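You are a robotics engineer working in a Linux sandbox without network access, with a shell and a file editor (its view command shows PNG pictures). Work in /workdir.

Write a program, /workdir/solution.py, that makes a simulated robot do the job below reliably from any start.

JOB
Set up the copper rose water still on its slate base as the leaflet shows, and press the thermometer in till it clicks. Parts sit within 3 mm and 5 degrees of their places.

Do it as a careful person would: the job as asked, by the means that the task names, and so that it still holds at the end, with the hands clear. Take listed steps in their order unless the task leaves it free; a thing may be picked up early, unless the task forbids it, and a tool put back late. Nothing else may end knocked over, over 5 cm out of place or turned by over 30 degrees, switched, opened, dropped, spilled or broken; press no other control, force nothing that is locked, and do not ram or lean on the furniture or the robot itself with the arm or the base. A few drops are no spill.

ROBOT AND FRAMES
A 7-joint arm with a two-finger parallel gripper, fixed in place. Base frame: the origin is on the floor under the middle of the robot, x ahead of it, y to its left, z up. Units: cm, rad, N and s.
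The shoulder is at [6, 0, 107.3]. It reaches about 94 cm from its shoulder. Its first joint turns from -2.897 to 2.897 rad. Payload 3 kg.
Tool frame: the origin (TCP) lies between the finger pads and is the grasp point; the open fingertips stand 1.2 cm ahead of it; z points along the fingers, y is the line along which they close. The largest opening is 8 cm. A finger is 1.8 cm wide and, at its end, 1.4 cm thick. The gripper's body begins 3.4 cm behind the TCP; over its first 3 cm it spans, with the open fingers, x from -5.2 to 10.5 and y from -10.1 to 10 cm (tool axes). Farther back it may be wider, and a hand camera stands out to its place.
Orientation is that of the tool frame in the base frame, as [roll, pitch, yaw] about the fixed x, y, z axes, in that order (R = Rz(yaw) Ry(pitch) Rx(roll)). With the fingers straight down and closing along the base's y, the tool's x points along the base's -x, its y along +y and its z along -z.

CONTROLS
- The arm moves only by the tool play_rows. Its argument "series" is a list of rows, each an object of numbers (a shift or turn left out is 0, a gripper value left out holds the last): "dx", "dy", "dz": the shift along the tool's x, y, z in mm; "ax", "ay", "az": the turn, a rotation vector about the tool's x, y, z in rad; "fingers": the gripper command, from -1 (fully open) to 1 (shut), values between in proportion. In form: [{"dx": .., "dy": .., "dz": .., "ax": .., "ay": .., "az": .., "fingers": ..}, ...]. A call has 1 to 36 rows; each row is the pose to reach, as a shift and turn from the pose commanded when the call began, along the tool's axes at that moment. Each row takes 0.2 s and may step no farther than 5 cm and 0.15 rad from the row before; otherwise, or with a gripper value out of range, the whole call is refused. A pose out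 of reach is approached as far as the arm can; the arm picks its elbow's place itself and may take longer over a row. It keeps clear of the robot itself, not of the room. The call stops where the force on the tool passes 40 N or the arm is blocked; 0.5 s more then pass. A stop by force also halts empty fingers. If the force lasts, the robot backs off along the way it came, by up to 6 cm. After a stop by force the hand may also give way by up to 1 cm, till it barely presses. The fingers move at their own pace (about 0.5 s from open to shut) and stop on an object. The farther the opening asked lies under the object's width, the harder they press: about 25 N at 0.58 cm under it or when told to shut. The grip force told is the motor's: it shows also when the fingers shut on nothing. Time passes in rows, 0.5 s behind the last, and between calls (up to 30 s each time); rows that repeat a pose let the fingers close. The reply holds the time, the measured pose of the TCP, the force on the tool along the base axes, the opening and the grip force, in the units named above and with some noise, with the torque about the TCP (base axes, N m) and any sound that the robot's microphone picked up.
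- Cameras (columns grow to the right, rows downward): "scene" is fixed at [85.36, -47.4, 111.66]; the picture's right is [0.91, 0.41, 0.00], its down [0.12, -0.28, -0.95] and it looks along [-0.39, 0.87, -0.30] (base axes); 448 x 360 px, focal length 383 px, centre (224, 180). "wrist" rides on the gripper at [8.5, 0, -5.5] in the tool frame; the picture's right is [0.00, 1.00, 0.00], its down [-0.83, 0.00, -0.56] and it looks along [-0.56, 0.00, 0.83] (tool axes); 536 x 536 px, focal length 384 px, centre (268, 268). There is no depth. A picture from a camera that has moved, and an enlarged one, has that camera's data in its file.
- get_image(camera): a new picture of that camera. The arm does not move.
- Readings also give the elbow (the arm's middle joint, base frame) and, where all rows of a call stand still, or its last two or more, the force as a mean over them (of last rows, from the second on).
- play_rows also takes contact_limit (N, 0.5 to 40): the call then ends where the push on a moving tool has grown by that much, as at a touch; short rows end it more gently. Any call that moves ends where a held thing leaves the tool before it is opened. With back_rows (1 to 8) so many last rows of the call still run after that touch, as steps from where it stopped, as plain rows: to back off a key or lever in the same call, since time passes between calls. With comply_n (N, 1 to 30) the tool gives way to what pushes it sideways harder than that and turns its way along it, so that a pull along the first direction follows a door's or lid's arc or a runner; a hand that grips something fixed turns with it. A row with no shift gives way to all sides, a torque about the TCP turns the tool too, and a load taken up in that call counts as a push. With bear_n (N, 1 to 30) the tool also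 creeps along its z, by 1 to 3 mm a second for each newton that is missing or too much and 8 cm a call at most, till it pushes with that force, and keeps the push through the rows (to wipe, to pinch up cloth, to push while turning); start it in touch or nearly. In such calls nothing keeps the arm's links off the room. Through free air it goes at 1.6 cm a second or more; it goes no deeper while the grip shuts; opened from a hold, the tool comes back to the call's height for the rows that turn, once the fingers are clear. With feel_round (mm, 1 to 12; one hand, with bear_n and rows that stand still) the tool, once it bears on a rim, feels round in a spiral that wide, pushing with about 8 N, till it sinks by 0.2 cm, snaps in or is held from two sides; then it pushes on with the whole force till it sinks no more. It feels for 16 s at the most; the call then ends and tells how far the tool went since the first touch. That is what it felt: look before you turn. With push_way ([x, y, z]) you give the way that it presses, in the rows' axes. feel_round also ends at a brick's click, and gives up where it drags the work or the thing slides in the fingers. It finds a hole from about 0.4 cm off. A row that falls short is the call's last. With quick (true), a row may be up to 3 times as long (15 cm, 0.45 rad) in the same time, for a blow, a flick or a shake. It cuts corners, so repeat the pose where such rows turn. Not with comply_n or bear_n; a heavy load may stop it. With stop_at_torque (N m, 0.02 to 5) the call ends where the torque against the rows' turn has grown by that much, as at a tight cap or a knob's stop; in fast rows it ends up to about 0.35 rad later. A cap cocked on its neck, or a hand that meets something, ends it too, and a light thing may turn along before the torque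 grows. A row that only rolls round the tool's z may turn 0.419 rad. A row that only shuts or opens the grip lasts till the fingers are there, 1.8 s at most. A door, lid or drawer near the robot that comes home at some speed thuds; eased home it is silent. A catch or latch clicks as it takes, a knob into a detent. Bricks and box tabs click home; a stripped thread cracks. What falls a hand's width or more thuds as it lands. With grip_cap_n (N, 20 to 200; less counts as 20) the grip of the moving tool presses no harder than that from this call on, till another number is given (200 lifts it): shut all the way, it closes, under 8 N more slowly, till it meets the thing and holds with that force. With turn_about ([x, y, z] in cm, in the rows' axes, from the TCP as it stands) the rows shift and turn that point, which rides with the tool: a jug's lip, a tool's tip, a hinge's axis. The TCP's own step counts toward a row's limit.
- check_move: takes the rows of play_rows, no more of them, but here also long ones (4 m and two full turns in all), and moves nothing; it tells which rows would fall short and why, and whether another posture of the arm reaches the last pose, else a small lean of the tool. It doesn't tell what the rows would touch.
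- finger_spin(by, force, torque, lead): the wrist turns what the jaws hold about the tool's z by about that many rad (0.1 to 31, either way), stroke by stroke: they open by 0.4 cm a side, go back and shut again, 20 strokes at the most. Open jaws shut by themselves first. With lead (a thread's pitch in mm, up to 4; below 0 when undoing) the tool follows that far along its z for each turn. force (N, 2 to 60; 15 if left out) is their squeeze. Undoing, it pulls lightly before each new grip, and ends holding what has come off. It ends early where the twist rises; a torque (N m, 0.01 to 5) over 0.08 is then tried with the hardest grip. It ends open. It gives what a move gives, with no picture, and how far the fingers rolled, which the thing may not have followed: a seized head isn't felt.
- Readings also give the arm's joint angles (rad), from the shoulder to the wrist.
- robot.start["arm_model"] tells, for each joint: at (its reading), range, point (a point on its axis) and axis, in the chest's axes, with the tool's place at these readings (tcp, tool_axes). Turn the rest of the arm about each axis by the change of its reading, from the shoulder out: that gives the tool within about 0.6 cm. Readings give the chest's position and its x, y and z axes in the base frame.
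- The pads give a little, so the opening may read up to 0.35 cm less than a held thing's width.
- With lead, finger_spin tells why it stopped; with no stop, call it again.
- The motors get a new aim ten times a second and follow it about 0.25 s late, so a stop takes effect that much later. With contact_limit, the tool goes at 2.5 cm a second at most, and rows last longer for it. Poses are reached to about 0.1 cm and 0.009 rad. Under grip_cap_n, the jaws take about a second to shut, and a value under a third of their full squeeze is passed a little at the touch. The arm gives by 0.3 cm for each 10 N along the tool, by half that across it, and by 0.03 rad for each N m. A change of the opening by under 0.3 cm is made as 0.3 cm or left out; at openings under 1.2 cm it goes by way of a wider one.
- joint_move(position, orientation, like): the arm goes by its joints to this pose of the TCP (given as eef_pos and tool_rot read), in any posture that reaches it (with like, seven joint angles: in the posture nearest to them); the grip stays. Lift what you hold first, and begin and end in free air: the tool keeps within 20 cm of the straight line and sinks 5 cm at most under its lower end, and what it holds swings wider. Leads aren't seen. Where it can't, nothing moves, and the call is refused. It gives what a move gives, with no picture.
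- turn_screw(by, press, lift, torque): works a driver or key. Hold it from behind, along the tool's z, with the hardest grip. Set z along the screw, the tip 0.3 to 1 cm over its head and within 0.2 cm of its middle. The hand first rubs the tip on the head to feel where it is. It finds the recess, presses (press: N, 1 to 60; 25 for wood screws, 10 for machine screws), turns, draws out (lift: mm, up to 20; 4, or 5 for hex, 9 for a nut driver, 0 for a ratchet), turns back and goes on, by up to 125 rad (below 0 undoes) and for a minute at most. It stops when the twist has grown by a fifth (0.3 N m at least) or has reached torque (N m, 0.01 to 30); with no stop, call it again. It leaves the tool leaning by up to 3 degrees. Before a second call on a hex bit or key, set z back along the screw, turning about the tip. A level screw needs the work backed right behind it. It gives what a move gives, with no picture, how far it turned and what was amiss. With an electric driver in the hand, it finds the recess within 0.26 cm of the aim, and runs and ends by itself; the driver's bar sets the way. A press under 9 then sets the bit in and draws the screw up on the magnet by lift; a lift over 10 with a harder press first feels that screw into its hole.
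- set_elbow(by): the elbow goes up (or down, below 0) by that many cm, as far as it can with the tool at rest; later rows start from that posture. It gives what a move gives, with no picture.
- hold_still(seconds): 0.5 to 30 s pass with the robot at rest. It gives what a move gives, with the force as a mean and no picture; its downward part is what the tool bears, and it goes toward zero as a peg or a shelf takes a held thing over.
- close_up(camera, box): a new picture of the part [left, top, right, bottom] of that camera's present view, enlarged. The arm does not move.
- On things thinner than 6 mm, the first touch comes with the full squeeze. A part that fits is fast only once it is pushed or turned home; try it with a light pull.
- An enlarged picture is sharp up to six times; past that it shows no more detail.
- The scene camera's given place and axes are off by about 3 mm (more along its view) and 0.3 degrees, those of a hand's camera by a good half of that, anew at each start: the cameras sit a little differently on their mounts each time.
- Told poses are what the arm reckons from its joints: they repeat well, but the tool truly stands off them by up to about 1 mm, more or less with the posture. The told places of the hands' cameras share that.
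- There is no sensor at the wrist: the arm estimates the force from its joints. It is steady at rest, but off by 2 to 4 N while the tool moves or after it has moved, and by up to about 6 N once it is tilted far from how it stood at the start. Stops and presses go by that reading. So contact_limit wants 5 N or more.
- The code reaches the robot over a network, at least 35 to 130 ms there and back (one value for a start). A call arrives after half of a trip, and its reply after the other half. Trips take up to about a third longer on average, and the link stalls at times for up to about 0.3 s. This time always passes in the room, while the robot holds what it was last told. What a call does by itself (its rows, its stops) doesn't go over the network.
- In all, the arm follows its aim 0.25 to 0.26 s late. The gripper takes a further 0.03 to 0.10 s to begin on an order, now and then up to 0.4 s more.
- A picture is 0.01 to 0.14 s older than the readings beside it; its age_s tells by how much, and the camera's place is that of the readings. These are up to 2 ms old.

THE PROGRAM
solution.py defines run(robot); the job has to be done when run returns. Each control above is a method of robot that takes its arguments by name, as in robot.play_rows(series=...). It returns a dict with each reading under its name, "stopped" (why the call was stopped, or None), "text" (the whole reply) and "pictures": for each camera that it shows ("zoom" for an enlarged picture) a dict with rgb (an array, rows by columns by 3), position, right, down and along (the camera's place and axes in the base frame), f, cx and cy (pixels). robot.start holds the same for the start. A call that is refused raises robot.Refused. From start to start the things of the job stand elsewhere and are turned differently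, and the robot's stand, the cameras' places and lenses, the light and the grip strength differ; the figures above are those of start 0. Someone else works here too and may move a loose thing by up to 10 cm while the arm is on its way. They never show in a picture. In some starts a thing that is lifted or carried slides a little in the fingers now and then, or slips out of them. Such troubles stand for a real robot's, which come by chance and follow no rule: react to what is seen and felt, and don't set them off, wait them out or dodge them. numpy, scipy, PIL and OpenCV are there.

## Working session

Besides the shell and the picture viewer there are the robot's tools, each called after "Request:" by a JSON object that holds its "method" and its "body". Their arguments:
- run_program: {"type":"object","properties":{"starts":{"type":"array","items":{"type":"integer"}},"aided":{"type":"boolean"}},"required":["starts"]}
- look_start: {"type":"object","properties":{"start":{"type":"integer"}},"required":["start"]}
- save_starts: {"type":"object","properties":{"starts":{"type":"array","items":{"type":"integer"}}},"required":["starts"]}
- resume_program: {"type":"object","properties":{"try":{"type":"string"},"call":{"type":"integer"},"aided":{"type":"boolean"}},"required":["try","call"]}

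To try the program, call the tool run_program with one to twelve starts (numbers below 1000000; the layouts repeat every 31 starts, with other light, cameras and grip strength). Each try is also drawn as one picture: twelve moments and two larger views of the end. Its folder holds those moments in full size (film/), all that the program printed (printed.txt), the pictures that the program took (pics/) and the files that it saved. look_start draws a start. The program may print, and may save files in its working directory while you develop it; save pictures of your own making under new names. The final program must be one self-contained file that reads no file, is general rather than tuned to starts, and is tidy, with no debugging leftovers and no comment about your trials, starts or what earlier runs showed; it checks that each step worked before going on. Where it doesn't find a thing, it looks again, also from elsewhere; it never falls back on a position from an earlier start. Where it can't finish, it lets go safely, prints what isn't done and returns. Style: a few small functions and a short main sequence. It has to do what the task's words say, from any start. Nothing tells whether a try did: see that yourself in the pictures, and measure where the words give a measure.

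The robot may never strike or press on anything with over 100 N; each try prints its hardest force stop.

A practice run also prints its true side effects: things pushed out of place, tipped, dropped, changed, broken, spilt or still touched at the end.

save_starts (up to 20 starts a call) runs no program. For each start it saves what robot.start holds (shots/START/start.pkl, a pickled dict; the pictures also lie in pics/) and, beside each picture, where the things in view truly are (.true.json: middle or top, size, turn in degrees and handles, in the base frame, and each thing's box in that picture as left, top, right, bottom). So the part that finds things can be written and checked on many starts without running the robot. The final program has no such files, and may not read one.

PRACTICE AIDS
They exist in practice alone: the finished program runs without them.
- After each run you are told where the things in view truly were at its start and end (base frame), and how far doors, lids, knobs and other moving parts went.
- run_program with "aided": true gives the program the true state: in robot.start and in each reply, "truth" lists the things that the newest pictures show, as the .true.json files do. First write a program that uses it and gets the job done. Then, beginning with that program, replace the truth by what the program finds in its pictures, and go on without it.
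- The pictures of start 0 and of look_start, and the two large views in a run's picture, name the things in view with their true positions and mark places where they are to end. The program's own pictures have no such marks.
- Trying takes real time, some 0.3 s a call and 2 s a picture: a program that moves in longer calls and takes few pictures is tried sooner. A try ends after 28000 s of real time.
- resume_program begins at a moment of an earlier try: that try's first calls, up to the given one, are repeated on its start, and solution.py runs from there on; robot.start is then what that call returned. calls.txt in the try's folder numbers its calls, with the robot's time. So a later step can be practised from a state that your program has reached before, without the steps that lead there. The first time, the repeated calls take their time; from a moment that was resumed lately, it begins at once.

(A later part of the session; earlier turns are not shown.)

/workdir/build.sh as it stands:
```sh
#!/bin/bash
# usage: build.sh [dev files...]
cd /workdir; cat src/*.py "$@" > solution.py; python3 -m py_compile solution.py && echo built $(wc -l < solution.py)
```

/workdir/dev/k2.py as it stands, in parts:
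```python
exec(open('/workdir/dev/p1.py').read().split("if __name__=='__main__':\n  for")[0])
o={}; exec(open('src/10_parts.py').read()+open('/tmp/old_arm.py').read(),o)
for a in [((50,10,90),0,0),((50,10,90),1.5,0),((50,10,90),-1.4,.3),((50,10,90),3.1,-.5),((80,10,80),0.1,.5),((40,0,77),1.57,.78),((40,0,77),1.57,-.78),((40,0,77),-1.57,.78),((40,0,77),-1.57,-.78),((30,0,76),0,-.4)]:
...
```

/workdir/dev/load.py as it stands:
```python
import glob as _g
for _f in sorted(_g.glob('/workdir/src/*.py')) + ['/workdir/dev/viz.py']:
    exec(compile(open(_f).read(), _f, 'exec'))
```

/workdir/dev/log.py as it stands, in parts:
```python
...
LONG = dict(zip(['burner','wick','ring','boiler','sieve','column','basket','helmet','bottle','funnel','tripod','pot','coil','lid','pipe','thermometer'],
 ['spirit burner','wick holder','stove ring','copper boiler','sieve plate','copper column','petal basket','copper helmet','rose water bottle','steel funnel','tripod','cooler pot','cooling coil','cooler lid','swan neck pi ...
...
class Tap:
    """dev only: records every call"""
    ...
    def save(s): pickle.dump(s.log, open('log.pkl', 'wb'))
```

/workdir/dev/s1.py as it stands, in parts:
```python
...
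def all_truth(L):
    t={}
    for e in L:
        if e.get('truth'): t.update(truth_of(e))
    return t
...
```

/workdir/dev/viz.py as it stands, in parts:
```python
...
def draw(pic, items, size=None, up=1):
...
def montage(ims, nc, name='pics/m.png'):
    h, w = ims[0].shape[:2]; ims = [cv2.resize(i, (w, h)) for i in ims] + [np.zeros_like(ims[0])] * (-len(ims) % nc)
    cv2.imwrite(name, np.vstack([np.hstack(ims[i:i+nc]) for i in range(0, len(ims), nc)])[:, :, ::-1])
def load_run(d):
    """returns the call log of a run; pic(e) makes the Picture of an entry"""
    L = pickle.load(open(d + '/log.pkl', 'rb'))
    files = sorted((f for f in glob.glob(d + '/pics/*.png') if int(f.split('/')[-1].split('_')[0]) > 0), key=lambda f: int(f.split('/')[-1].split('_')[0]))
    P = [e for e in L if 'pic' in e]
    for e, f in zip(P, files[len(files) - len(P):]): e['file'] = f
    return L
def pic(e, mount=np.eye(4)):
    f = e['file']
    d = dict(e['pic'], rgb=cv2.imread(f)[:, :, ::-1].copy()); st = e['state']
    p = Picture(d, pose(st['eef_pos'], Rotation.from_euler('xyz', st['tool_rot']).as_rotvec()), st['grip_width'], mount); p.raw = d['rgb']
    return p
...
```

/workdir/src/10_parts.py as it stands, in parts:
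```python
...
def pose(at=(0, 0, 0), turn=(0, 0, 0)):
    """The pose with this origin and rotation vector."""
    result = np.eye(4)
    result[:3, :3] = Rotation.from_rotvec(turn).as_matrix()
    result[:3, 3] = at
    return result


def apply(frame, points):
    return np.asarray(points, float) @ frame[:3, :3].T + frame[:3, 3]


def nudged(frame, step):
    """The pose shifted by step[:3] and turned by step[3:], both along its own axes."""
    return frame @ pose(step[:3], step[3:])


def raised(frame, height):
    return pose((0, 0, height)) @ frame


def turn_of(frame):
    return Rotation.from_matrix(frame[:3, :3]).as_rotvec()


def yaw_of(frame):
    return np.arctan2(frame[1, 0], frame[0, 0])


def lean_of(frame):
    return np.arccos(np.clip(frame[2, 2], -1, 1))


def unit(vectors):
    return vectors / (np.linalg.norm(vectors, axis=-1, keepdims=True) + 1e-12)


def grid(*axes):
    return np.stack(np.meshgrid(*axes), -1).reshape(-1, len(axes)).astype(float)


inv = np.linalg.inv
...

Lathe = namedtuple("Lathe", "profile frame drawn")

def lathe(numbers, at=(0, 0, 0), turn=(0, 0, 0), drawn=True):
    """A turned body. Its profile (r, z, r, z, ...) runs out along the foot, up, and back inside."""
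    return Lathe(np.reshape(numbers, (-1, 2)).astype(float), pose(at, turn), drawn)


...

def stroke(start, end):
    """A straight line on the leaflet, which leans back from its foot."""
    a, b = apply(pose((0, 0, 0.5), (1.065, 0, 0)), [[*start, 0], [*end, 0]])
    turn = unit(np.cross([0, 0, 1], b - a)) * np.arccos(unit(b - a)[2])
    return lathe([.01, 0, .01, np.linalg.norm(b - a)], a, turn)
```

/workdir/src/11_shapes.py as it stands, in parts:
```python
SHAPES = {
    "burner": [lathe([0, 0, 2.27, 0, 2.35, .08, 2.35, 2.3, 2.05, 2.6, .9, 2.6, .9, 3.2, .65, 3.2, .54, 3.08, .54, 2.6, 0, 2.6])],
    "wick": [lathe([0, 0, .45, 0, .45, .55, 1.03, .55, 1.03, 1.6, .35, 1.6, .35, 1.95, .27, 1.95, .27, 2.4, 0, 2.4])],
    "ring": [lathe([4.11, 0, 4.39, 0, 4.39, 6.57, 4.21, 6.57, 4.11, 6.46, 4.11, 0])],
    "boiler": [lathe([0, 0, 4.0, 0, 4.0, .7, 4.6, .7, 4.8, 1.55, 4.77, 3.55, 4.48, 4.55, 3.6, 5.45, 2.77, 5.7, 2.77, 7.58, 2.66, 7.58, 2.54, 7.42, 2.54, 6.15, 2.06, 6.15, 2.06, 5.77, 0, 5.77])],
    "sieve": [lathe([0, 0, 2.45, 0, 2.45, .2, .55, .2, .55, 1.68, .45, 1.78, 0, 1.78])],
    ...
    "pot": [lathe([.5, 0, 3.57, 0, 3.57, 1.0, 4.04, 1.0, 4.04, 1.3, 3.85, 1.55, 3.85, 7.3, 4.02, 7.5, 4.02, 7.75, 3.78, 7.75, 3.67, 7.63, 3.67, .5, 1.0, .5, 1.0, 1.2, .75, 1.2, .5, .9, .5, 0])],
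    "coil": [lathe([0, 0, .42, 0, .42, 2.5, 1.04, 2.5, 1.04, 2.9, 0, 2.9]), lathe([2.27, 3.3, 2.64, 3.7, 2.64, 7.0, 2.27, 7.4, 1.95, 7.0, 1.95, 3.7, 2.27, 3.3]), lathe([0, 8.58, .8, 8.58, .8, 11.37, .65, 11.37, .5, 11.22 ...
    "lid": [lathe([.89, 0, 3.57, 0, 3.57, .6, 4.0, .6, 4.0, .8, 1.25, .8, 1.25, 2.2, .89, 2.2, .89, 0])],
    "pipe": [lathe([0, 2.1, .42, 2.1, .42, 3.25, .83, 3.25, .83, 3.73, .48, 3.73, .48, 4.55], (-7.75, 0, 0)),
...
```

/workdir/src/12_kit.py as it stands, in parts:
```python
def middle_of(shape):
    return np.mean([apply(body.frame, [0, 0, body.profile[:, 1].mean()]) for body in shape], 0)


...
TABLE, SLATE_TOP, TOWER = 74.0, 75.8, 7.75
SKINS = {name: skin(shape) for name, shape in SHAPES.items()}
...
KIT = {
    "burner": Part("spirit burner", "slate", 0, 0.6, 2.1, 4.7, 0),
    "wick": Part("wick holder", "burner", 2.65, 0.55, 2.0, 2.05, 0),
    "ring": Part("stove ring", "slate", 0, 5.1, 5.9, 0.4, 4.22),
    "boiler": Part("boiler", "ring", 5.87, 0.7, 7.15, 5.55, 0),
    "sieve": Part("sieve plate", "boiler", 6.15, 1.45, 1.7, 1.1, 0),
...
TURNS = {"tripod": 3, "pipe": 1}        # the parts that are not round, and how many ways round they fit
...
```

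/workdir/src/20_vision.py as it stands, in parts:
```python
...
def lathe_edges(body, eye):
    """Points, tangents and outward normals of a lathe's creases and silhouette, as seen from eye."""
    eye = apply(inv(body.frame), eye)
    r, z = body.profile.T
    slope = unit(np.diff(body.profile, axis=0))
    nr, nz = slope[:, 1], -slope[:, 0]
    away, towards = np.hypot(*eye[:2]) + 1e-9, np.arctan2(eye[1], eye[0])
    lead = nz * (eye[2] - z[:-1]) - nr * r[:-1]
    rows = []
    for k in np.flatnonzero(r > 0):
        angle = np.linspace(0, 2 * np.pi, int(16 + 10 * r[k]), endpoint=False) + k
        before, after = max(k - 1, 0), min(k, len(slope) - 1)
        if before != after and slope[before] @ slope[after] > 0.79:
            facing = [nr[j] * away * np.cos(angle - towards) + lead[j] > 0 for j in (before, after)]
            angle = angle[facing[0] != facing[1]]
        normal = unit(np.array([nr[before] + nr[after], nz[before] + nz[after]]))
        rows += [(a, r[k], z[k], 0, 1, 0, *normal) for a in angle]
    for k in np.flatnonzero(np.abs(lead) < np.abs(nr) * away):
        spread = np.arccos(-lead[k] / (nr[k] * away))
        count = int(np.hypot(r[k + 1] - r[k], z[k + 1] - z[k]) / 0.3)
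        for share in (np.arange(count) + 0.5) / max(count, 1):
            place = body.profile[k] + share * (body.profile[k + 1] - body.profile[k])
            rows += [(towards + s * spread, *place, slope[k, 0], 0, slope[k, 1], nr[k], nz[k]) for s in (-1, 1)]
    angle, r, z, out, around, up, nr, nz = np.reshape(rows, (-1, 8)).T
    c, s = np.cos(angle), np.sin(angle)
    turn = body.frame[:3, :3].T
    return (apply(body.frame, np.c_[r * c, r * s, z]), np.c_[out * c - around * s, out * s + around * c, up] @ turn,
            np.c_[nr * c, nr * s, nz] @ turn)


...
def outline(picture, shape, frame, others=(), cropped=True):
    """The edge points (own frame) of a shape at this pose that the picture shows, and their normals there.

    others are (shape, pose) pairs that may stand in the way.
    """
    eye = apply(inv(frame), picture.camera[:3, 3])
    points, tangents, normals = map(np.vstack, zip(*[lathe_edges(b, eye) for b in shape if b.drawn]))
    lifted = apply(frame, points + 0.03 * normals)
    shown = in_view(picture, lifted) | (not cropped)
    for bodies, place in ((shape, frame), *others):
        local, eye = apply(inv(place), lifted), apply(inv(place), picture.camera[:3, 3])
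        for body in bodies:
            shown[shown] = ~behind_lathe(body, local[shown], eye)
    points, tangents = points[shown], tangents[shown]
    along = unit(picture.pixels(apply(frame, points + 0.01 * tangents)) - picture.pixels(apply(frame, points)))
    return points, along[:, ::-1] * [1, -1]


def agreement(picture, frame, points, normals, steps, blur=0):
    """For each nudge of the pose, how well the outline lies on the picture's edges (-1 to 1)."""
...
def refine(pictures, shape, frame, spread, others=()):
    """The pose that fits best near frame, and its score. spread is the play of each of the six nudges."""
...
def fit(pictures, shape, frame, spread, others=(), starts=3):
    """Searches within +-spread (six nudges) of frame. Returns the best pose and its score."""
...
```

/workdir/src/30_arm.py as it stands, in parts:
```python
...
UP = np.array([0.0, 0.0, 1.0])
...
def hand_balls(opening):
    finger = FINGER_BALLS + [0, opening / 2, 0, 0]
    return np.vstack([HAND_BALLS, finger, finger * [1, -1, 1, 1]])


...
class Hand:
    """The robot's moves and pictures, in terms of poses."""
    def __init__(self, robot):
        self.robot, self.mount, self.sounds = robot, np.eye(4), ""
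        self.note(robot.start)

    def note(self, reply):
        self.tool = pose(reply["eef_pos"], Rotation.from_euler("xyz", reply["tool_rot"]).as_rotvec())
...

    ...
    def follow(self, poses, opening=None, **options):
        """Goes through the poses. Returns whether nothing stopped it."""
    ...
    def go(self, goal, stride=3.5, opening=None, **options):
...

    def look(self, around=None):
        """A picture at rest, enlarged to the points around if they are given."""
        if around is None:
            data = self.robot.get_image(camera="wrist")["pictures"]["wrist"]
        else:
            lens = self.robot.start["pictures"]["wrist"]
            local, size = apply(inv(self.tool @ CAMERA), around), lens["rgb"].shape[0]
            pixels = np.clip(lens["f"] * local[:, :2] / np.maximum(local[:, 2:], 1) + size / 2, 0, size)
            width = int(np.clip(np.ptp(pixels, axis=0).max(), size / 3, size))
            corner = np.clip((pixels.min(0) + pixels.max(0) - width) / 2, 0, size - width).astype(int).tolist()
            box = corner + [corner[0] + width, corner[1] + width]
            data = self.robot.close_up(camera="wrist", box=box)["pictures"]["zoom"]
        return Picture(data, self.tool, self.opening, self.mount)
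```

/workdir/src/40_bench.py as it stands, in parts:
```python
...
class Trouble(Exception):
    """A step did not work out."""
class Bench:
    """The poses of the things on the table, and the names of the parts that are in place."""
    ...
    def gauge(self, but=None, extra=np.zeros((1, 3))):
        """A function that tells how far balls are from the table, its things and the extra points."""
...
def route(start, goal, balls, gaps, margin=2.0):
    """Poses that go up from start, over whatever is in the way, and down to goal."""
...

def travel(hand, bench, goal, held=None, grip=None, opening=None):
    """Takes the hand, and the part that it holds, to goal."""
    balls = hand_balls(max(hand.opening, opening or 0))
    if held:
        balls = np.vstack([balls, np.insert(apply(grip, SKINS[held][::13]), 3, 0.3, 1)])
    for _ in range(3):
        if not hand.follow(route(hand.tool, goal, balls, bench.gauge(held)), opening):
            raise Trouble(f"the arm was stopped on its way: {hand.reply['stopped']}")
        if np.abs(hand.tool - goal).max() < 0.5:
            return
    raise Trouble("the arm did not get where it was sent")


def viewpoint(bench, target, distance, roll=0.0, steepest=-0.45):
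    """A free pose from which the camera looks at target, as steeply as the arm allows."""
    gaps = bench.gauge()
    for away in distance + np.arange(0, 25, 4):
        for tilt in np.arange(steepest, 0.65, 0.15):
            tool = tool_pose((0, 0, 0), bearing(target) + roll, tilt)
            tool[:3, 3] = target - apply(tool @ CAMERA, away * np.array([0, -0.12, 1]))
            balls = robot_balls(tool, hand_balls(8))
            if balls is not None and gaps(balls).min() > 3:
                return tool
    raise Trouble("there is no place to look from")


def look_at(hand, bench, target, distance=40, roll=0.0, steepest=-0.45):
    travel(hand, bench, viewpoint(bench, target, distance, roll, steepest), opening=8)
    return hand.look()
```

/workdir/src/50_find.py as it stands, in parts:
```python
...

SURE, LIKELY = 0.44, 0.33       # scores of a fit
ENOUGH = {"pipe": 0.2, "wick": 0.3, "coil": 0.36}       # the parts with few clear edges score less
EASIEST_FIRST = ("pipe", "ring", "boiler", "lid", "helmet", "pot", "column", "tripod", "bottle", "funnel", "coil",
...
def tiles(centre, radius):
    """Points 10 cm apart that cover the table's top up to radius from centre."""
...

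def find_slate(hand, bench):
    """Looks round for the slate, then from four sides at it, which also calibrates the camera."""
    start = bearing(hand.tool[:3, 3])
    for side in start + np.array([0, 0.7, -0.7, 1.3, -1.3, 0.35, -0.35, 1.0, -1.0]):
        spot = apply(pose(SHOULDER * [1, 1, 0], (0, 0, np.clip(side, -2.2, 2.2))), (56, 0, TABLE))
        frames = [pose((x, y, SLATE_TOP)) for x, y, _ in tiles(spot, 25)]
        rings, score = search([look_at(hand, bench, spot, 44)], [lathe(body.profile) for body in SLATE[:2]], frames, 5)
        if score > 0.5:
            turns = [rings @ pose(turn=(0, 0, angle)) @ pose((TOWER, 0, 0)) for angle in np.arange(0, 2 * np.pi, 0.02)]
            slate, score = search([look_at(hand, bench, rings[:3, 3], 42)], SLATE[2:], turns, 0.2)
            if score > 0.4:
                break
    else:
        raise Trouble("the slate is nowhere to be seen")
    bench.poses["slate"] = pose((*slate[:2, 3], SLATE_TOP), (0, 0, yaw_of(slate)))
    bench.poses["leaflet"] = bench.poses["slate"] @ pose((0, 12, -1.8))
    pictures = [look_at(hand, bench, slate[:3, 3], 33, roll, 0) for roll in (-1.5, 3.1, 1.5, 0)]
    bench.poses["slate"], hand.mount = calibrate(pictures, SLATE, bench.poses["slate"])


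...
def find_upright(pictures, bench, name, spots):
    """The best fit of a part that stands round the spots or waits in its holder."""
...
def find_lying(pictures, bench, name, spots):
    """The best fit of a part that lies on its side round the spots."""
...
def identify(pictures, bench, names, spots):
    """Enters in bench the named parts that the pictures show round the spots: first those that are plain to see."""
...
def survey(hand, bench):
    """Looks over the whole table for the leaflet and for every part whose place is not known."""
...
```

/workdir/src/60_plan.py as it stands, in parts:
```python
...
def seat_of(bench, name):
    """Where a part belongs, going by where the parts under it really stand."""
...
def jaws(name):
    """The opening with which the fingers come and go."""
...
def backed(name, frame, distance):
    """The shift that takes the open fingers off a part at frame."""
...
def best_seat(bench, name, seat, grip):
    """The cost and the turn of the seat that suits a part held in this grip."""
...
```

View /workdir/pics/m.png

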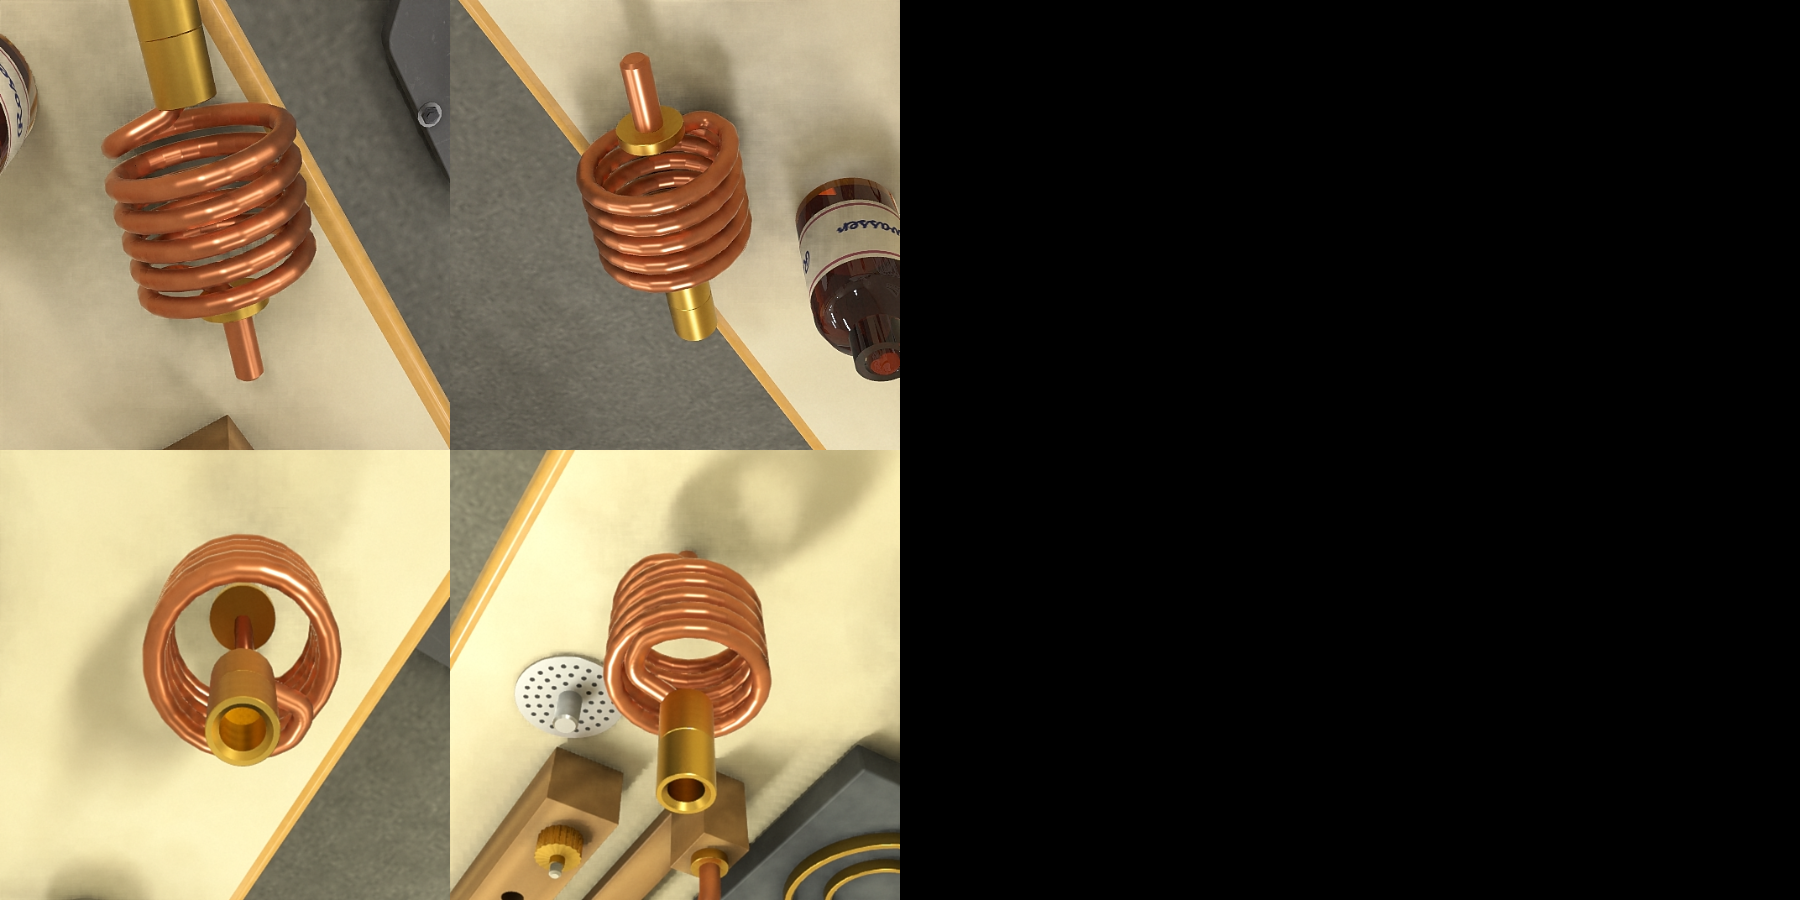

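```bash
cd /workdir && python3 - <<'E'
p='src/10_parts.py'; s=open(p).read()
s=s.replace('"profile frame drawn")','"profile frame drawn climb")').replace("pose(at, turn), drawn)","pose(at, turn), drawn, 0)")
s=s.replace('''def stroke(''','''def winding(radius, tube, height, climb, turns):
    """A helix, as one hoop for each turn that climbs on its way round, and a wall that hides its far side."""
    angles = np.linspace(0, 2 * np.pi, 13) + np.pi
    hoop = np.c_[radius + tube * np.cos(angles), height + tube * np.sin(angles)]
    ends = height + np.array([min(climb, 0), turns * abs(climb) + min(climb, 0)])
    return ([lathe(hoop + [0, k * abs(climb)])._replace(climb=climb) for k in range(turns)]
            + [lathe([radius, ends[0] + tube, radius, ends[1] - tube], drawn=False)])


def stroke(''')
open(p,'w').write(s)
p='src/20_vision.py'; s=open(p).read()
s=s.replace("""    c, s = np.cos(angle), np.sin(angle)
    turn""","""    c, s, z = np.cos(angle), np.sin(angle), z + body.climb * (angle / (2 * np.pi) % 1)
    turn""")
s=s.replace("""        for body in bodies:
            shown[shown]""","""        for body in (body for body in bodies if not body.climb):
            shown[shown]""")
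open(p,'w').write(s)
E
cat > dev/s8.py <<'E'
exec(open('/workdir/dev/s1.py').read().split("if __name__")[0])
mounts=pickle.load(open('dev/mounts.pkl','rb'))
ims=[]; C=SHAPES['coil']; ends=[C[0],C[-1]]
sets=[]
for r in ('runs/008_start26','runs/008_start23'):
    L=load_run(r); E=[e for e in L if 'pic' in e and e['tag']=='coil']; m=mounts[r]; m=m if np.shape(m)==(4,4) else nudged(np.eye(4),m)
    P=[pic(e,m) for e in E]
    F=pickle.load(open('runs/010_start26/poses.pkl','rb'))['coil'] if 0 else None
    if '26' in r:
        d=unit(np.array([41.8-39.24,7.0-12.0,0])); F=pose((39.24,12.0,76.55),np.cross(UP,d)*np.pi/2)
    else: F=all_truth(L)['coil']
    F,s=fit(P,ends,F,[.5,.5,.5,.08,.08,0],[(C[1:2],F)]); print(r,s,F[:3,3],np.degrees(lean_of(F)))
    sets.append((P,F))
    for sign in (1,-1):
        W=winding(2.3,.33,3.4+(.9 if sign<0 else 0),.9*sign,5)
        res=[]
        for a in np.arange(0,6.28,.2):
            res.append((refine(P,W,F@pose(turn=(0,0,a)),np.zeros(6),[(ends,F)])[1],a))
        print(sign,max(res),min(res))
pickle.dump([F for _,F in sets],open('/tmp/cf.pkl','wb'))
E
OMP_NUM_THREADS=1 python3 dev/s8.py
```

```text
runs/008_start26 0.4917427048023736 [39.409 11.994 76.219] 88.97074198964533
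1 (np.float64(0.2911308689742283), np.float64(1.8)) (np.float64(0.23688017468708072), np.float64(0.0))
-1 (np.float64(0.3082014156253745), np.float64(5.2)) (np.float64(0.2277402317109411), np.float64(3.4000000000000004))
runs/008_start23 0.5520493371103545 [17.946 36.269 73.953] 0.22167647961217804
1 (np.float64(0.3659597221094987), np.float64(5.0)) (np.float64(0.2964818395983643), np.float64(3.2))
-1 (np.float64(0.3637490223452965), np.float64(1.0)) (np.float64(0.307143712322611), np.float64(4.6000000000000005))
```

```bash
cd /workdir && cat > dev/s9.py <<'E'
exec(open('/workdir/dev/s1.py').read().split("if __name__")[0])
import sys
from scipy.optimize import differential_evolution, minimize
mounts=pickle.load(open('dev/mounts.pkl','rb')); Fs=pickle.load(open('/tmp/cf.pkl','rb'))
C=SHAPES['coil']; ends=[C[0],C[-1]]; sets=[]
for r,F in zip(('runs/008_start26','runs/008_start23'),Fs):
    L=load_run(r); E=[e for e in L if 'pic' in e and e['tag']=='coil']; m=mounts[r]; m=m if np.shape(m)==(4,4) else nudged(np.eye(4),m)
    sets.append(([pic(e,m) for e in E],F))
sign=int(sys.argv[1])
def W(x): return winding(x[0],x[1],x[2]+(x[3] if sign<0 else 0),x[3]*sign,5)
def sc(x,k,blur):
    P,F=sets[k]; G=F@pose(turn=(0,0,x[4])); t=0
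    for p in P:
        pts,n=outline(p,W(x),G,[(ends,F)]); t+=agreement(p,G,pts,n,np.zeros((1,6)),blur)[0]/2
    return -t
r=differential_evolution(sc,[(2.1,2.4),(.27,.38),(3.0,3.9),(.75,1.0),(0,6.28)],args=(0,1.5),popsize=12,maxiter=30,seed=0,polish=False); x=r.x; print(sign,x,r.fun,sc(x,0,0))
a=min((sc(np.r_[x[:4],a],1,1.5),a) for a in np.arange(0,6.28,.1)); print(a)
ims=[]
for (P,F),ph in zip(sets,(x[4],a[1])):
    for p in P: ims.append(draw(p,[(W(x)+ends,F@pose(turn=(0,0,ph)))],(600,600),2))
montage(ims,4,'/tmp/w%d.png'%sign)
E
export OMP_NUM_THREADS=1; (python3 dev/s9.py 1 & python3 dev/s9.py -1; wait); python3 -c "
import cv2,numpy as np
cv2.imwrite('/workdir/pics/m.png',cv2.resize(np.vstack([cv2.imread('/tmp/w1.png'),cv2.imread('/tmp/w-1.png')]),None,fx=.8,fy=.8,interpolation=cv2.INTER_AREA))"
```

```text
-1 [2.358 0.27  3.073 0.802 2.105] -0.3320029663436977 -0.35517105012443784
(np.float64(-0.3397203976904644), np.float64(4.0))
1 [2.364 0.275 3.375 0.806 0.173] -0.37751364018814787 -0.4240250589931571
(np.float64(-0.3723947304776061), np.float64(0.5))
```

View /workdir/pics/m.png

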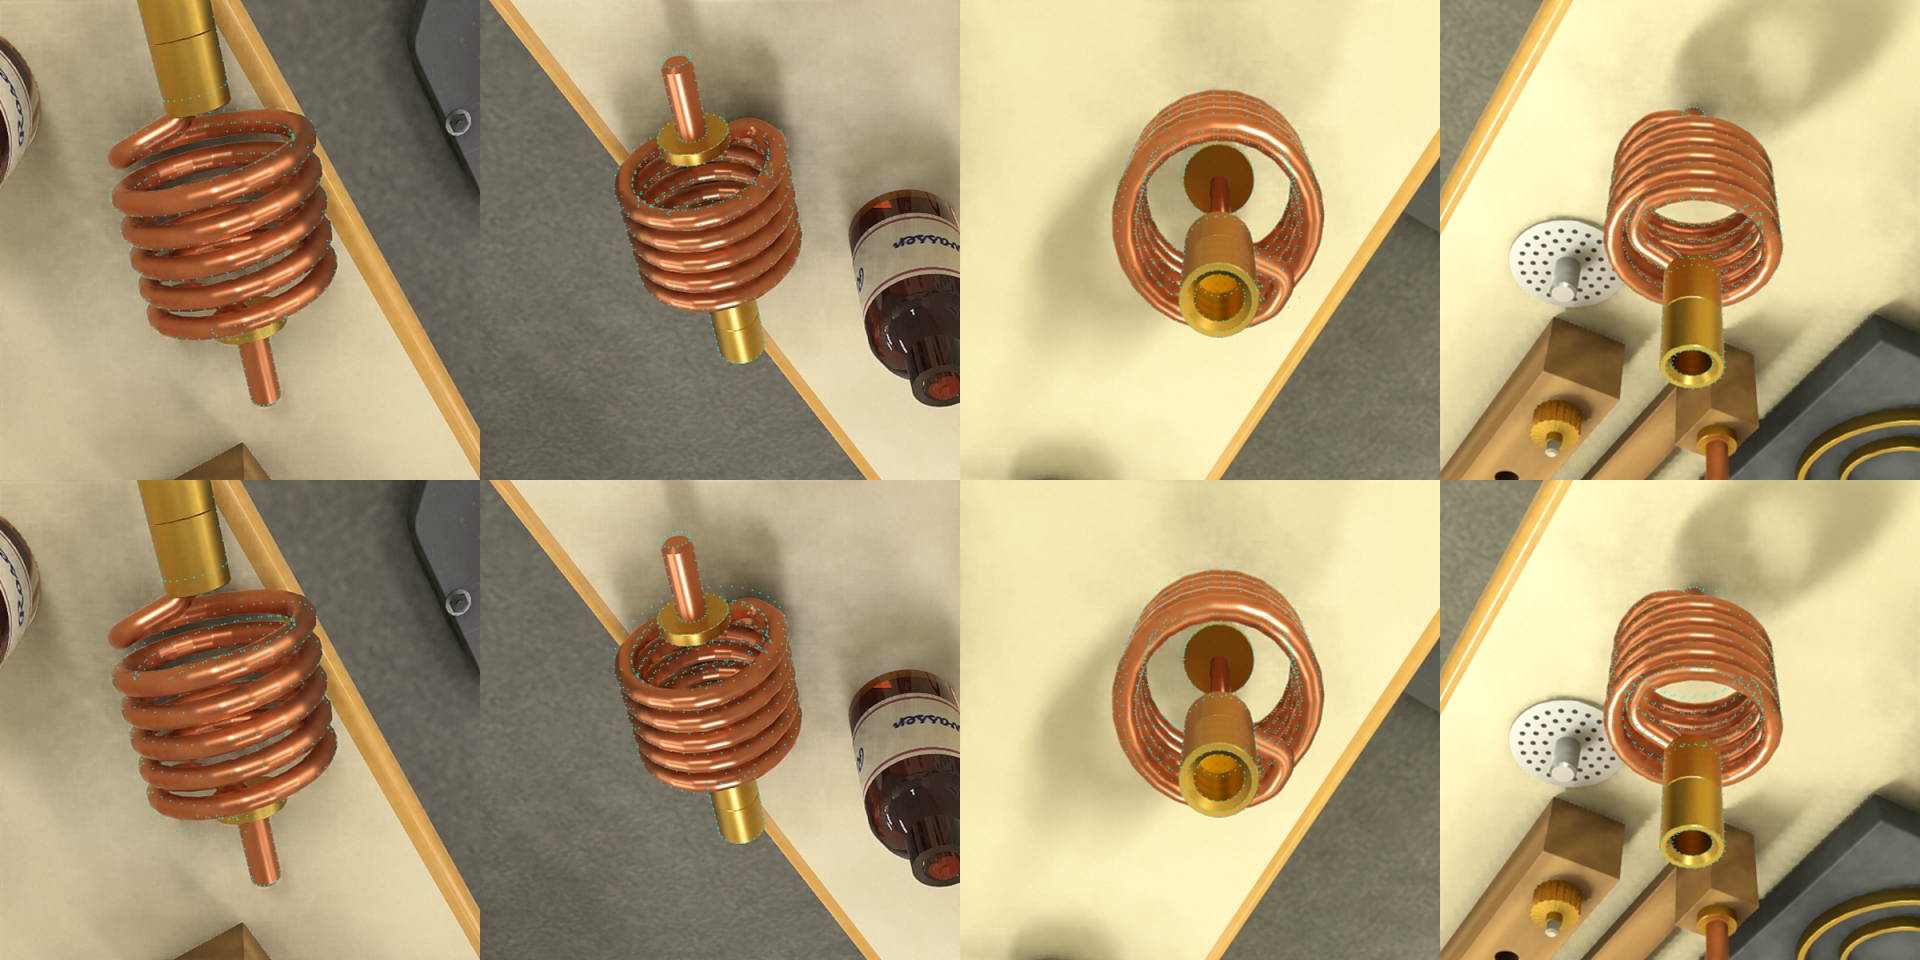

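```bash
cd /workdir && cat > dev/s10.py <<'E'
exec(open('/workdir/dev/s1.py').read().split("if __name__")[0])
import sys
cal=pickle.load(open('dev/cal.pkl','rb')); C=SHAPES['coil']
V={'env':C,'helix':[C[0],C[2]]+winding(2.32,.31,3.45,.8,5),'ends':[C[0],C[1]._replace(drawn=False),C[2]],
   'hoops':[C[0],C[2],C[1]._replace(drawn=False)]+[lathe([2.66,z,2.66,z+.01]) for z in (3.7,4.5,5.3,6.1,6.9)],
   'env+hoops':C+[lathe([2.66,z,2.66,z+.01]) for z in (4.1,4.9,5.7,6.5)]}
for r in (['runs/010_start26','runs/010_start9'],['runs/010_start4','runs/009_start16','runs/010_start13','runs/010_start29'])[int(sys.argv[1])]:
    S,m=cal[r]; L=load_run(r); E=[e for e in L if 'pic' in e]; sv=[pic(e,m) for e in E][6:]; tr=all_truth(L)
    b=Bench(); b.poses=pickle.load(open(r+'/poses.pkl','rb')); b.poses.pop('coil',None); line=r
    for k,v in V.items():
        SHAPES['coil']=v
        if '26' in r:
            F,s=find_lying(sv,b,'coil',[(41.8,7,74)]); line+=' %s %.2f %s'%(k,s,F[:3,3].round(2))
            F,s=find_lying(sv,b,'coil',[(30,27,74),(40,27,74),(30,37,74),(20,70,74)]); line+=' (false %.2f)'%s
        else:
            F,s=find_upright(sv,b,'coil',tiles(S[:3,3],65)); line+=' %s %.2f e%.2f'%(k,s,np.linalg.norm((F-tr['coil'])[:3,3]))
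    print(line,flush=True)
E
export OMP_NUM_THREADS=1; (python3 dev/s10.py 0 & python3 dev/s10.py 1; wait)
```

```text
runs/010_start4 env 0.45 e0.18 helix 0.47 e0.08 ends 0.47 e0.06 hoops 0.56 e0.05 env+hoops 0.52 e0.08
runs/009_start16 env 0.47 e0.09 helix 0.38 e0.23 ends 0.47 e0.08 hoops 0.48 e0.08 env+hoops 0.40 e0.04
runs/010_start13 env 0.49 e0.02 helix 0.41 e0.13 ends 0.48 e0.09 hoops 0.50 e0.09 env+hoops 0.49 e0.07
runs/010_start29 env 0.50 e0.04 helix 0.39 e0.20 ends 0.50 e0.09 hoops 0.49 e0.03 env+hoops 0.47 e0.02
runs/010_start26 env 0.28 [39.26 12.02 76.7 ] (false 0.23) helix 0.30 [39.43 12.09 76.67] (false 0.27) ends 0.26 [35.55  2.41 76.7 ] (false 0.22) hoops 0.32 [39.24 11.97 76.75] (false 0.23) env+hoops 0.27 [39.43 12.14 76.69] (false 0.21)
runs/010_start9 env 0.39 e0.11 helix 0.31 e0.21 ends 0.29 e0.15 hoops 0.43 e0.06 env+hoops 0.40 e0.13
```

```bash
cd /workdir && python3 - <<'E'
p='src/10_parts.py'; s=open(p).read()
s=s.replace('"profile frame drawn climb")','"profile frame drawn")').replace("pose(at, turn), drawn, 0)","pose(at, turn), drawn)")
a=s.index("def winding"); b=s.index("def stroke"); s=s[:a]+s[b:]
open(p,'w').write(s)
p='src/20_vision.py'; s=open(p).read()
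s=s.replace("c, s, z = np.cos(angle), np.sin(angle), z + body.climb * (angle / (2 * np.pi) % 1)","c, s = np.cos(angle), np.sin(angle)")
s=s.replace("for body in (body for body in bodies if not body.climb):","for body in bodies:")
open(p,'w').write(s)
p='dev/s10.py'; s=open(p).read()
a=s.index("V={"); b=s.index("for r in")
s=s[:a]+'''H=lambda zs:[lathe([2.66,z,2.66,z+.01]) for z in zs]
S2=lathe([0,8.4,.8,8.4,.8,11.37,.65,11.37,.5,11.22,.5,10.0]); W=C[1]._replace(drawn=False)
V={'hoops':[C[0],C[2],W]+H((3.7,4.5,5.3,6.1,6.9)),'hoops8.4':[C[0],S2,W]+H((3.7,4.5,5.3,6.1,6.9)),'3hoops':[C[0],S2,W]+H((3.7,5.3,6.9)),
 'wall':[C[0],S2,W,lathe([2.65,3.7,2.65,6.9])]+H((4.5,5.3,6.1)),'wall+in':[C[0],S2,lathe([2.0,3.7,2.3,3.3,2.65,3.7],drawn=False),lathe([2.65,3.7,2.65,6.9]),lathe([2.0,7.2,2.0,7.19])]+H((4.5,5.3,6.1))}
'''+s[b:]
open(p,'w').write(s)
E
export OMP_NUM_THREADS=1; (python3 dev/s10.py 0 & python3 dev/s10.py 1; wait)
```

```text
runs/010_start4 hoops 0.56 e0.05 hoops8.4 0.56 e0.05 3hoops 0.56 e0.05 wall 0.55 e0.05 wall+in 0.50 e0.06
runs/009_start16 hoops 0.48 e0.08 hoops8.4 0.48 e0.08 3hoops 0.49 e0.09 wall 0.49 e0.08 wall+in 0.32 e0.12
runs/010_start13 hoops 0.50 e0.09 hoops8.4 0.50 e0.09 3hoops 0.51 e0.08 wall 0.54 e0.06 wall+in 0.46 e0.09
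runs/010_start29 hoops 0.49 e0.03 hoops8.4 0.49 e0.02 3hoops 0.51 e0.03 wall 0.48 e0.03 wall+in 0.46 e0.03
runs/010_start26 hoops 0.32 [39.24 11.97 76.75] (false 0.23) hoops8.4 0.33 [39.24 11.98 76.76] (false 0.24) 3hoops 0.30 [39.26 11.99 76.73] (false 0.28) wall 0.29 [39.45 12.13 76.71] (false 0.18) wall+in 0.23 [44.58  2.09 76.7 ] (false 0.22)
runs/010_start9 hoops 0.43 e0.06 hoops8.4 0.43 e0.07 3hoops 0.45 e0.05 wall 0.40 e0.09 wall+in 0.33 e0.24
```

```bash
cd /workdir && python3 - <<'E'
p='src/11_shapes.py'; s=open(p).read()
a=s.index('    "coil": ['); b=s.index('    "lid": [')
s=s[:a]+'''    "coil": [lathe([0, 0, .42, 0, .42, 2.5, 1.04, 2.5, 1.04, 2.9, 0, 2.9]), lathe([0, 8.4, .8, 8.4, .8, 11.37, .65, 11.37, .5, 11.22, .5, 10.0]),
             lathe([2.27, 3.3, 2.64, 3.7, 2.64, 7.0, 2.27, 7.4, 1.95, 7.0, 1.95, 3.7, 2.27, 3.3], drawn=False), lathe([2.65, 3.7, 2.65, 6.9]),
             *(lathe([2.66, z, 2.66, z + .01]) for z in (4.5, 5.3, 6.1))],
'''+s[b:]
open(p,'w').write(s)

p='src/30_arm.py'; s=open(p).read()
s=s.replace('''        self.robot, self.mount, self.sounds = robot, np.eye(4), ""
''','''        self.robot, self.mount = robot, np.eye(4)
        self.held, self.grip = None, None       # the part in the fingers, and its pose in the tool's frame
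''')
s=s.replace('''    def look(self, around=None):''','''    def settle(self, goal, stride=0.5, **options):
        """Goes to goal gently, and takes out the error that the arm is left with."""
        for _ in range(3):
            if not self.go(goal, stride, **options):
                return False
            error = inv(goal) @ self.tool
            if np.abs(error[:3, 3]).max() < 0.025 and np.abs(turn_of(error)).max() < 0.003:
                break
        return True

    def shut(self, force):
        self.follow([self.tool], 0, grip_cap_n=force)

    def raise_elbow(self):
        """On long ways the elbow sinks to one side, where it might meet things."""
        if abs(self.reply["joint angles"][2]) > 0.4:
            self.note(self.robot.set_elbow(by=30))

    def look(self, around=None):''')
open(p,'w').write(s)

p='src/40_bench.py'; s=open(p).read()
a=s.index('def travel'); b=s.index('def viewpoint')
s=s[:a]+'''def travel(hand, bench, goal, opening=None):
    """Takes the hand, and the part that it holds, to goal."""
    balls = hand_balls(max(hand.opening, opening or 0))
    if hand.held:
        balls = np.vstack([balls, np.insert(apply(hand.grip, SKINS[hand.held][::13]), 3, 0.3, 1)])
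    for _ in range(3):
        if not hand.follow(route(hand.tool, goal, balls, bench.gauge(hand.held)), opening):
            raise Trouble(f"the arm was stopped on its way: {hand.reply['stopped']}")
        if np.abs(hand.tool - goal).max() < 0.5:
            return
    raise Trouble("the arm did not get where it was sent")


'''+s[b:]
s=s.replace('''steepest), opening=8)
    return hand.look()''','''steepest), opening=8)
    hand.raise_elbow()
    return hand.look()''')
open(p,'w').write(s)

p='src/50_find.py'; s=open(p).read()
s+='''

def find_again(hand, bench, name):
    """Looks for a part round the place where it was last, and then over the whole table."""
    spot = np.r_[apply(bench.poses.pop(name), middle_of(SHAPES[name]))[:2], TABLE]
    identify([look_at(hand, bench, spot, 36, roll) for roll in (-0.7, 0.7)], bench, [name], tiles(spot, 15))
    survey(hand, bench)


def look_over(hand, bench, name):
    """Makes sure that a part and the loose parts round it are where they are thought to be."""
    spot = apply(bench.poses[name], middle_of(SHAPES[name]))
    picture, moved = look_at(hand, bench, spot, 34), []
    for other, frame in bench.poses.items():
        if other in KIT and other not in bench.done and np.hypot(*(frame[:3, 3] - spot)[:2]) < 22:
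            shape, others = SHAPES[other], bench.near(frame, other)
            shown = len(outline(picture, shape, frame, others)[0]) / len(outline(picture, shape, frame, cropped=False)[0])
            if shown > 0.7 and refine([picture], shape, frame, play(other, frame, 0.2), others)[1] < PRESENT:
                moved.append(other)
    for other in moved:
        find_again(hand, bench, other)
'''
s=s.replace("SURE, LIKELY = 0.44, 0.33 ","SURE, LIKELY, PRESENT = 0.44, 0.33, 0.2 ").replace('"coil": 0.36}','"coil": 0.27}')
s=s.replace('''def find_slate(''','''def play(name, frame, shift):
    """The six nudges that are open to a part that rests at frame."""
    if lean_of(frame) > 0.3:
        return np.array([shift, shift, shift, 0.2 * shift, 0.2 * shift, 0.2 * shift * (name in TURNS)])
    return np.array([shift, shift, 0.05, 0.015, 0.015, 0.15 * shift * (name in TURNS)])


def find_slate(''')
open(p,'w').write(s)
E
cat > src/70_handle.py <<'E'


# ---------------------------------------------------------------------------------- handling parts

SQUEEZE, TOUCH = 35, 6      # N


def see(hand, bench, name, frame, spread):
    """The pose and the score of a part near frame, from a close picture."""
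    picture = hand.look(np.vstack([apply(frame, SKINS[name][::9]) + shift for shift in grid(*[[-0.7, 0.7]] * 3)]))
    return fit([picture], SHAPES[name], frame, spread, bench.near(frame, name))


def check_grip(hand):
    """Sees how the part really sits in the fingers, where it may have slid."""
    points = apply(hand.tool @ hand.grip, SKINS[hand.held][::9])
    picture = hand.look(np.vstack([points + shift for shift in grid(*[[-1.2, 1.2]] * 3)]))
    shape = [body._replace(frame=hand.grip @ body.frame) for body in SHAPES[hand.held]]
    near = fit([picture], shape, hand.tool, [.15, .05, .15, .015, .03, .015])
    far = fit([picture], shape, hand.tool, [.8, .1, 1.2, .03, .35, .03])
    frame, score = far if far[1] > near[1] + 0.05 else near
    if score < PRESENT:
        raise Trouble("it can't be made out in the fingers")
    hand.grip = inv(hand.tool) @ frame @ hand.grip


def pick(hand, bench, name, grip):
    """Takes a part in this grip and lifts it."""
    frame = bench.poses[name]
    travel(hand, bench, backed(name, frame, 6) @ frame @ inv(grip), jaws(name))
    frame, score = see(hand, bench, name, frame, play(name, frame, 0.5))
    if score < PRESENT:
        raise Trouble("it is not where it was")
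    bench.poses[name], tool = frame, frame @ inv(grip)
    if not (hand.go(backed(name, frame, 2.5) @ tool, 1.5) and hand.settle(tool, contact_limit=TOUCH)):
        raise Trouble("the fingers met something")
    hand.shut(SQUEEZE)
    if not -0.45 * KIT[name].width ** 0.5 < hand.opening - KIT[name].width < 0.4:
        raise Trouble("the fingers did not close on it")
    hand.held, hand.grip = name, inv(hand.tool) @ frame
    if not (hand.go(raised(hand.tool, 4), 0.7) and hand.go(raised(hand.tool, 4), 2)):
        raise Trouble(f"the lift was stopped: {hand.reply['stopped']}")
    check_grip(hand)


def lower(hand, seat, depth):
    """Lowers the held part onto seat until it touches. Returns how far above it the part stays."""
    goal = seat @ inv(hand.grip)
    for height in [depth + 0.3] + [h for h in (3.0, 1.5) if h < depth]:
        if not hand.settle(raised(goal, height), contact_limit=TOUCH):
            break
    else:
        hand.go(raised(goal, -0.05), 0.15, contact_limit=TOUCH)
    return (hand.tool - goal)[2, 3]


def set_in(hand, bench, seat, depth):
    """Carries the held part to seat and sets it in, trying a little to each side if it catches."""
    cost, seat = best_seat(bench, hand.held, seat, hand.grip)
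    if cost == np.inf:
        raise Trouble("it can't be set in as it is held")
    travel(hand, bench, raised(seat, depth + 2.5) @ inv(hand.grip))
    for shift in ((0, 0), (0, 0), (.15, 0), (-.15, 0), (0, .15), (0, -.15)):
        check_grip(hand)
        if lower(hand, pose((*shift, 0)) @ seat, depth) < 0.25 + 0.6 * (hand.held == "thermometer"):
            return
        hand.go(raised(seat, depth + 1) @ inv(hand.grip), 0.7)
    raise Trouble("it does not go in")


def let_go(hand, bench):
    name, frame = hand.held, hand.tool @ hand.grip
    bench.poses[name], hand.held = frame, None
    hand.follow([hand.tool], jaws(name))
    hand.go(backed(name, frame, 2.5) @ hand.tool, 0.6)
    hand.go(backed(name, frame, 3.5) @ hand.tool, 2)


def press_home(hand):
    """Presses the held thermometer down, harder and harder, until it clicks."""
    hand.shut(70)
    for force in (10, 17, 24, 30):
        down = [float(x) for x in -hand.tool[2, :3]]
        hand.follow([hand.tool] * 8, bear_n=force, push_way=down)
        if "click" in hand.reply["text"]:
            return
    raise Trouble("it did not click")


def check_seat(hand, bench, name):
    """Sees that the part just let go sits where it belongs, and notes its place for the parts to come."""
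    seat, left = seat_of(bench, name), bench.poses[name]
    guess = pose(seat[:3, 3], (0, 0, yaw_of(left)))
    frame, score = see(hand, bench, name, guess, [.2, .2, .2, .04, .04, .02 * (name in TURNS)])
    offset = frame[:3, 3] - seat[:3, 3]
    bench.poses[name] = frame
    if score < PRESENT or np.abs(offset).max() > 0.25 or lean_of(frame) > 0.07:
        raise Trouble("it does not sit in its place")
    bench.poses[name] = pose((*frame[:2, 3], seat[2, 3]), (0, 0, yaw_of(frame)))
    bench.done.append(name)


def fit_part(hand, bench, name):
    look_over(hand, bench, name)
    seat = seat_of(bench, name)
    cost, grip = choose_grip(bench, name, seat)
    if grip is None:
        raise Trouble("there is no way to grip it")
    pick(hand, bench, name, grip)
    set_in(hand, bench, seat, KIT[name].depth)
    if name == "thermometer":
        press_home(hand)
    let_go(hand, bench)
    check_seat(hand, bench, name)


def run(robot):
    hand, bench = Hand(robot), Bench()
    find_slate(hand, bench)
    survey(hand, bench)
    for name in KIT:
        try:
            fit_part(hand, bench, name)
        except Trouble as trouble:
            print(f"{KIT[name].title}: {trouble}")
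            if hand.held:
                let_go(hand, bench)
            bench.poses[name] = seat_of(bench, name)
            bench.done.append(name)
    hand.go(raised(hand.tool, 8))
E
cat > dev/e7.py <<'E'
import traceback
_run, _see, _check_grip, _lower, _check_seat, _choose_grip, _fit_part, _find_again, _press = run, see, check_grip, lower, check_seat, choose_grip, fit_part, find_again, press_home
T0 = time.time(); NOTE = []
def say(*a):
    NOTE.append(' '.join(map(str, a)))
def tr(hand, name):
    x = [x for x in hand.robot.truth or [] if x['name'] == LONG[name]]
    return x[0] if x else None
def centre(name, F):
    P = SKINS[name]; return apply(F, (P.min(0) + P.max(0)) / 2 * [0, 0, 1] + [0, 0.47 * (name == 'tripod'), 0])
def err(hand, name, F):
    x = tr(hand, name)
    return '' if x is None else 'e%s t%s/%.1f' % ((centre(name, F) - x['centre']).round(2), x['tilt'], np.degrees(lean_of(F)))
def see(hand, bench, name, frame, spread):
    hand.robot.tag = 'see ' + name; F, s = _see(hand, bench, name, frame, spread); hand.robot.log[-1].update(guess=frame, fit=F, poses=dict(bench.poses), mount=hand.mount); hand.robot.tag = ''
    say(' see#%d %.2f d%s' % (len(hand.robot.log), s, (F - frame)[:3, 3].round(2)), err(hand, name, F)); return F, s
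def check_grip(hand):
    hand.robot.tag = 'grip ' + hand.held; g = hand.grip
    try: _check_grip(hand)
    finally:
        hand.robot.log[-1].update(guess=hand.tool @ g, fit=hand.tool @ hand.grip, mount=hand.mount); hand.robot.tag = ''
        d = hand.grip @ inv(g)
        say(' grip#%d w%.2f d%s%s' % (len(hand.robot.log), hand.opening, d[:3, 3].round(2), turn_of(d).round(2)), err(hand, hand.held, hand.tool @ hand.grip))
def lower(hand, seat, depth):
    h = _lower(hand, seat, depth); say(' lower#%d h%.2f F%s' % (len(hand.robot.log), h, np.round(hand.reply['ft_force'], 0)), hand.reply['stopped'] or ''); return h
def choose_grip(bench, name, seat):
    c, g = _choose_grip(bench, name, seat); say(' cost %.1f tilt %.0f' % (c, -1 if g is None else 180 - np.degrees(lean_of(g)))); return c, g
def fit_part(hand, bench, name):
    say(name, '#%d' % len(hand.robot.log), 't%.0f/%.0f' % (hand.reply['clock'], time.time() - T0), 'q3 %.1f' % hand.reply['joint angles'][2])
    try: _fit_part(hand, bench, name)
    except Trouble as t:
        say(' TROUBLE#%d' % len(hand.robot.log), t); raise
def find_again(hand, bench, name):
    old = bench.poses[name]; _find_again(hand, bench, name)
    say(' AGAIN', name, (bench.poses[name] - old)[:3, 3].round(1) if name in bench.poses else 'lost')
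def press_home(hand):
    n = len(hand.robot.log)
    try: _press(hand)
    finally:
        for e in hand.robot.log[n:]: say(' press', e['text'][:400].replace('\n', ' | '))
def run(robot):
    robot = Tap(robot)
    try: _run(robot)
    except Exception: say(traceback.format_exc()); print(traceback.format_exc()[-600:])
    robot.save(); open('note.txt', 'w').write('\n'.join(NOTE) + '\n'); print('calls', len(robot.log), 'time %.0f' % (time.time() - T0))
E
./build.sh dev/log.py dev/e7.py
```

```text
built 1054
```

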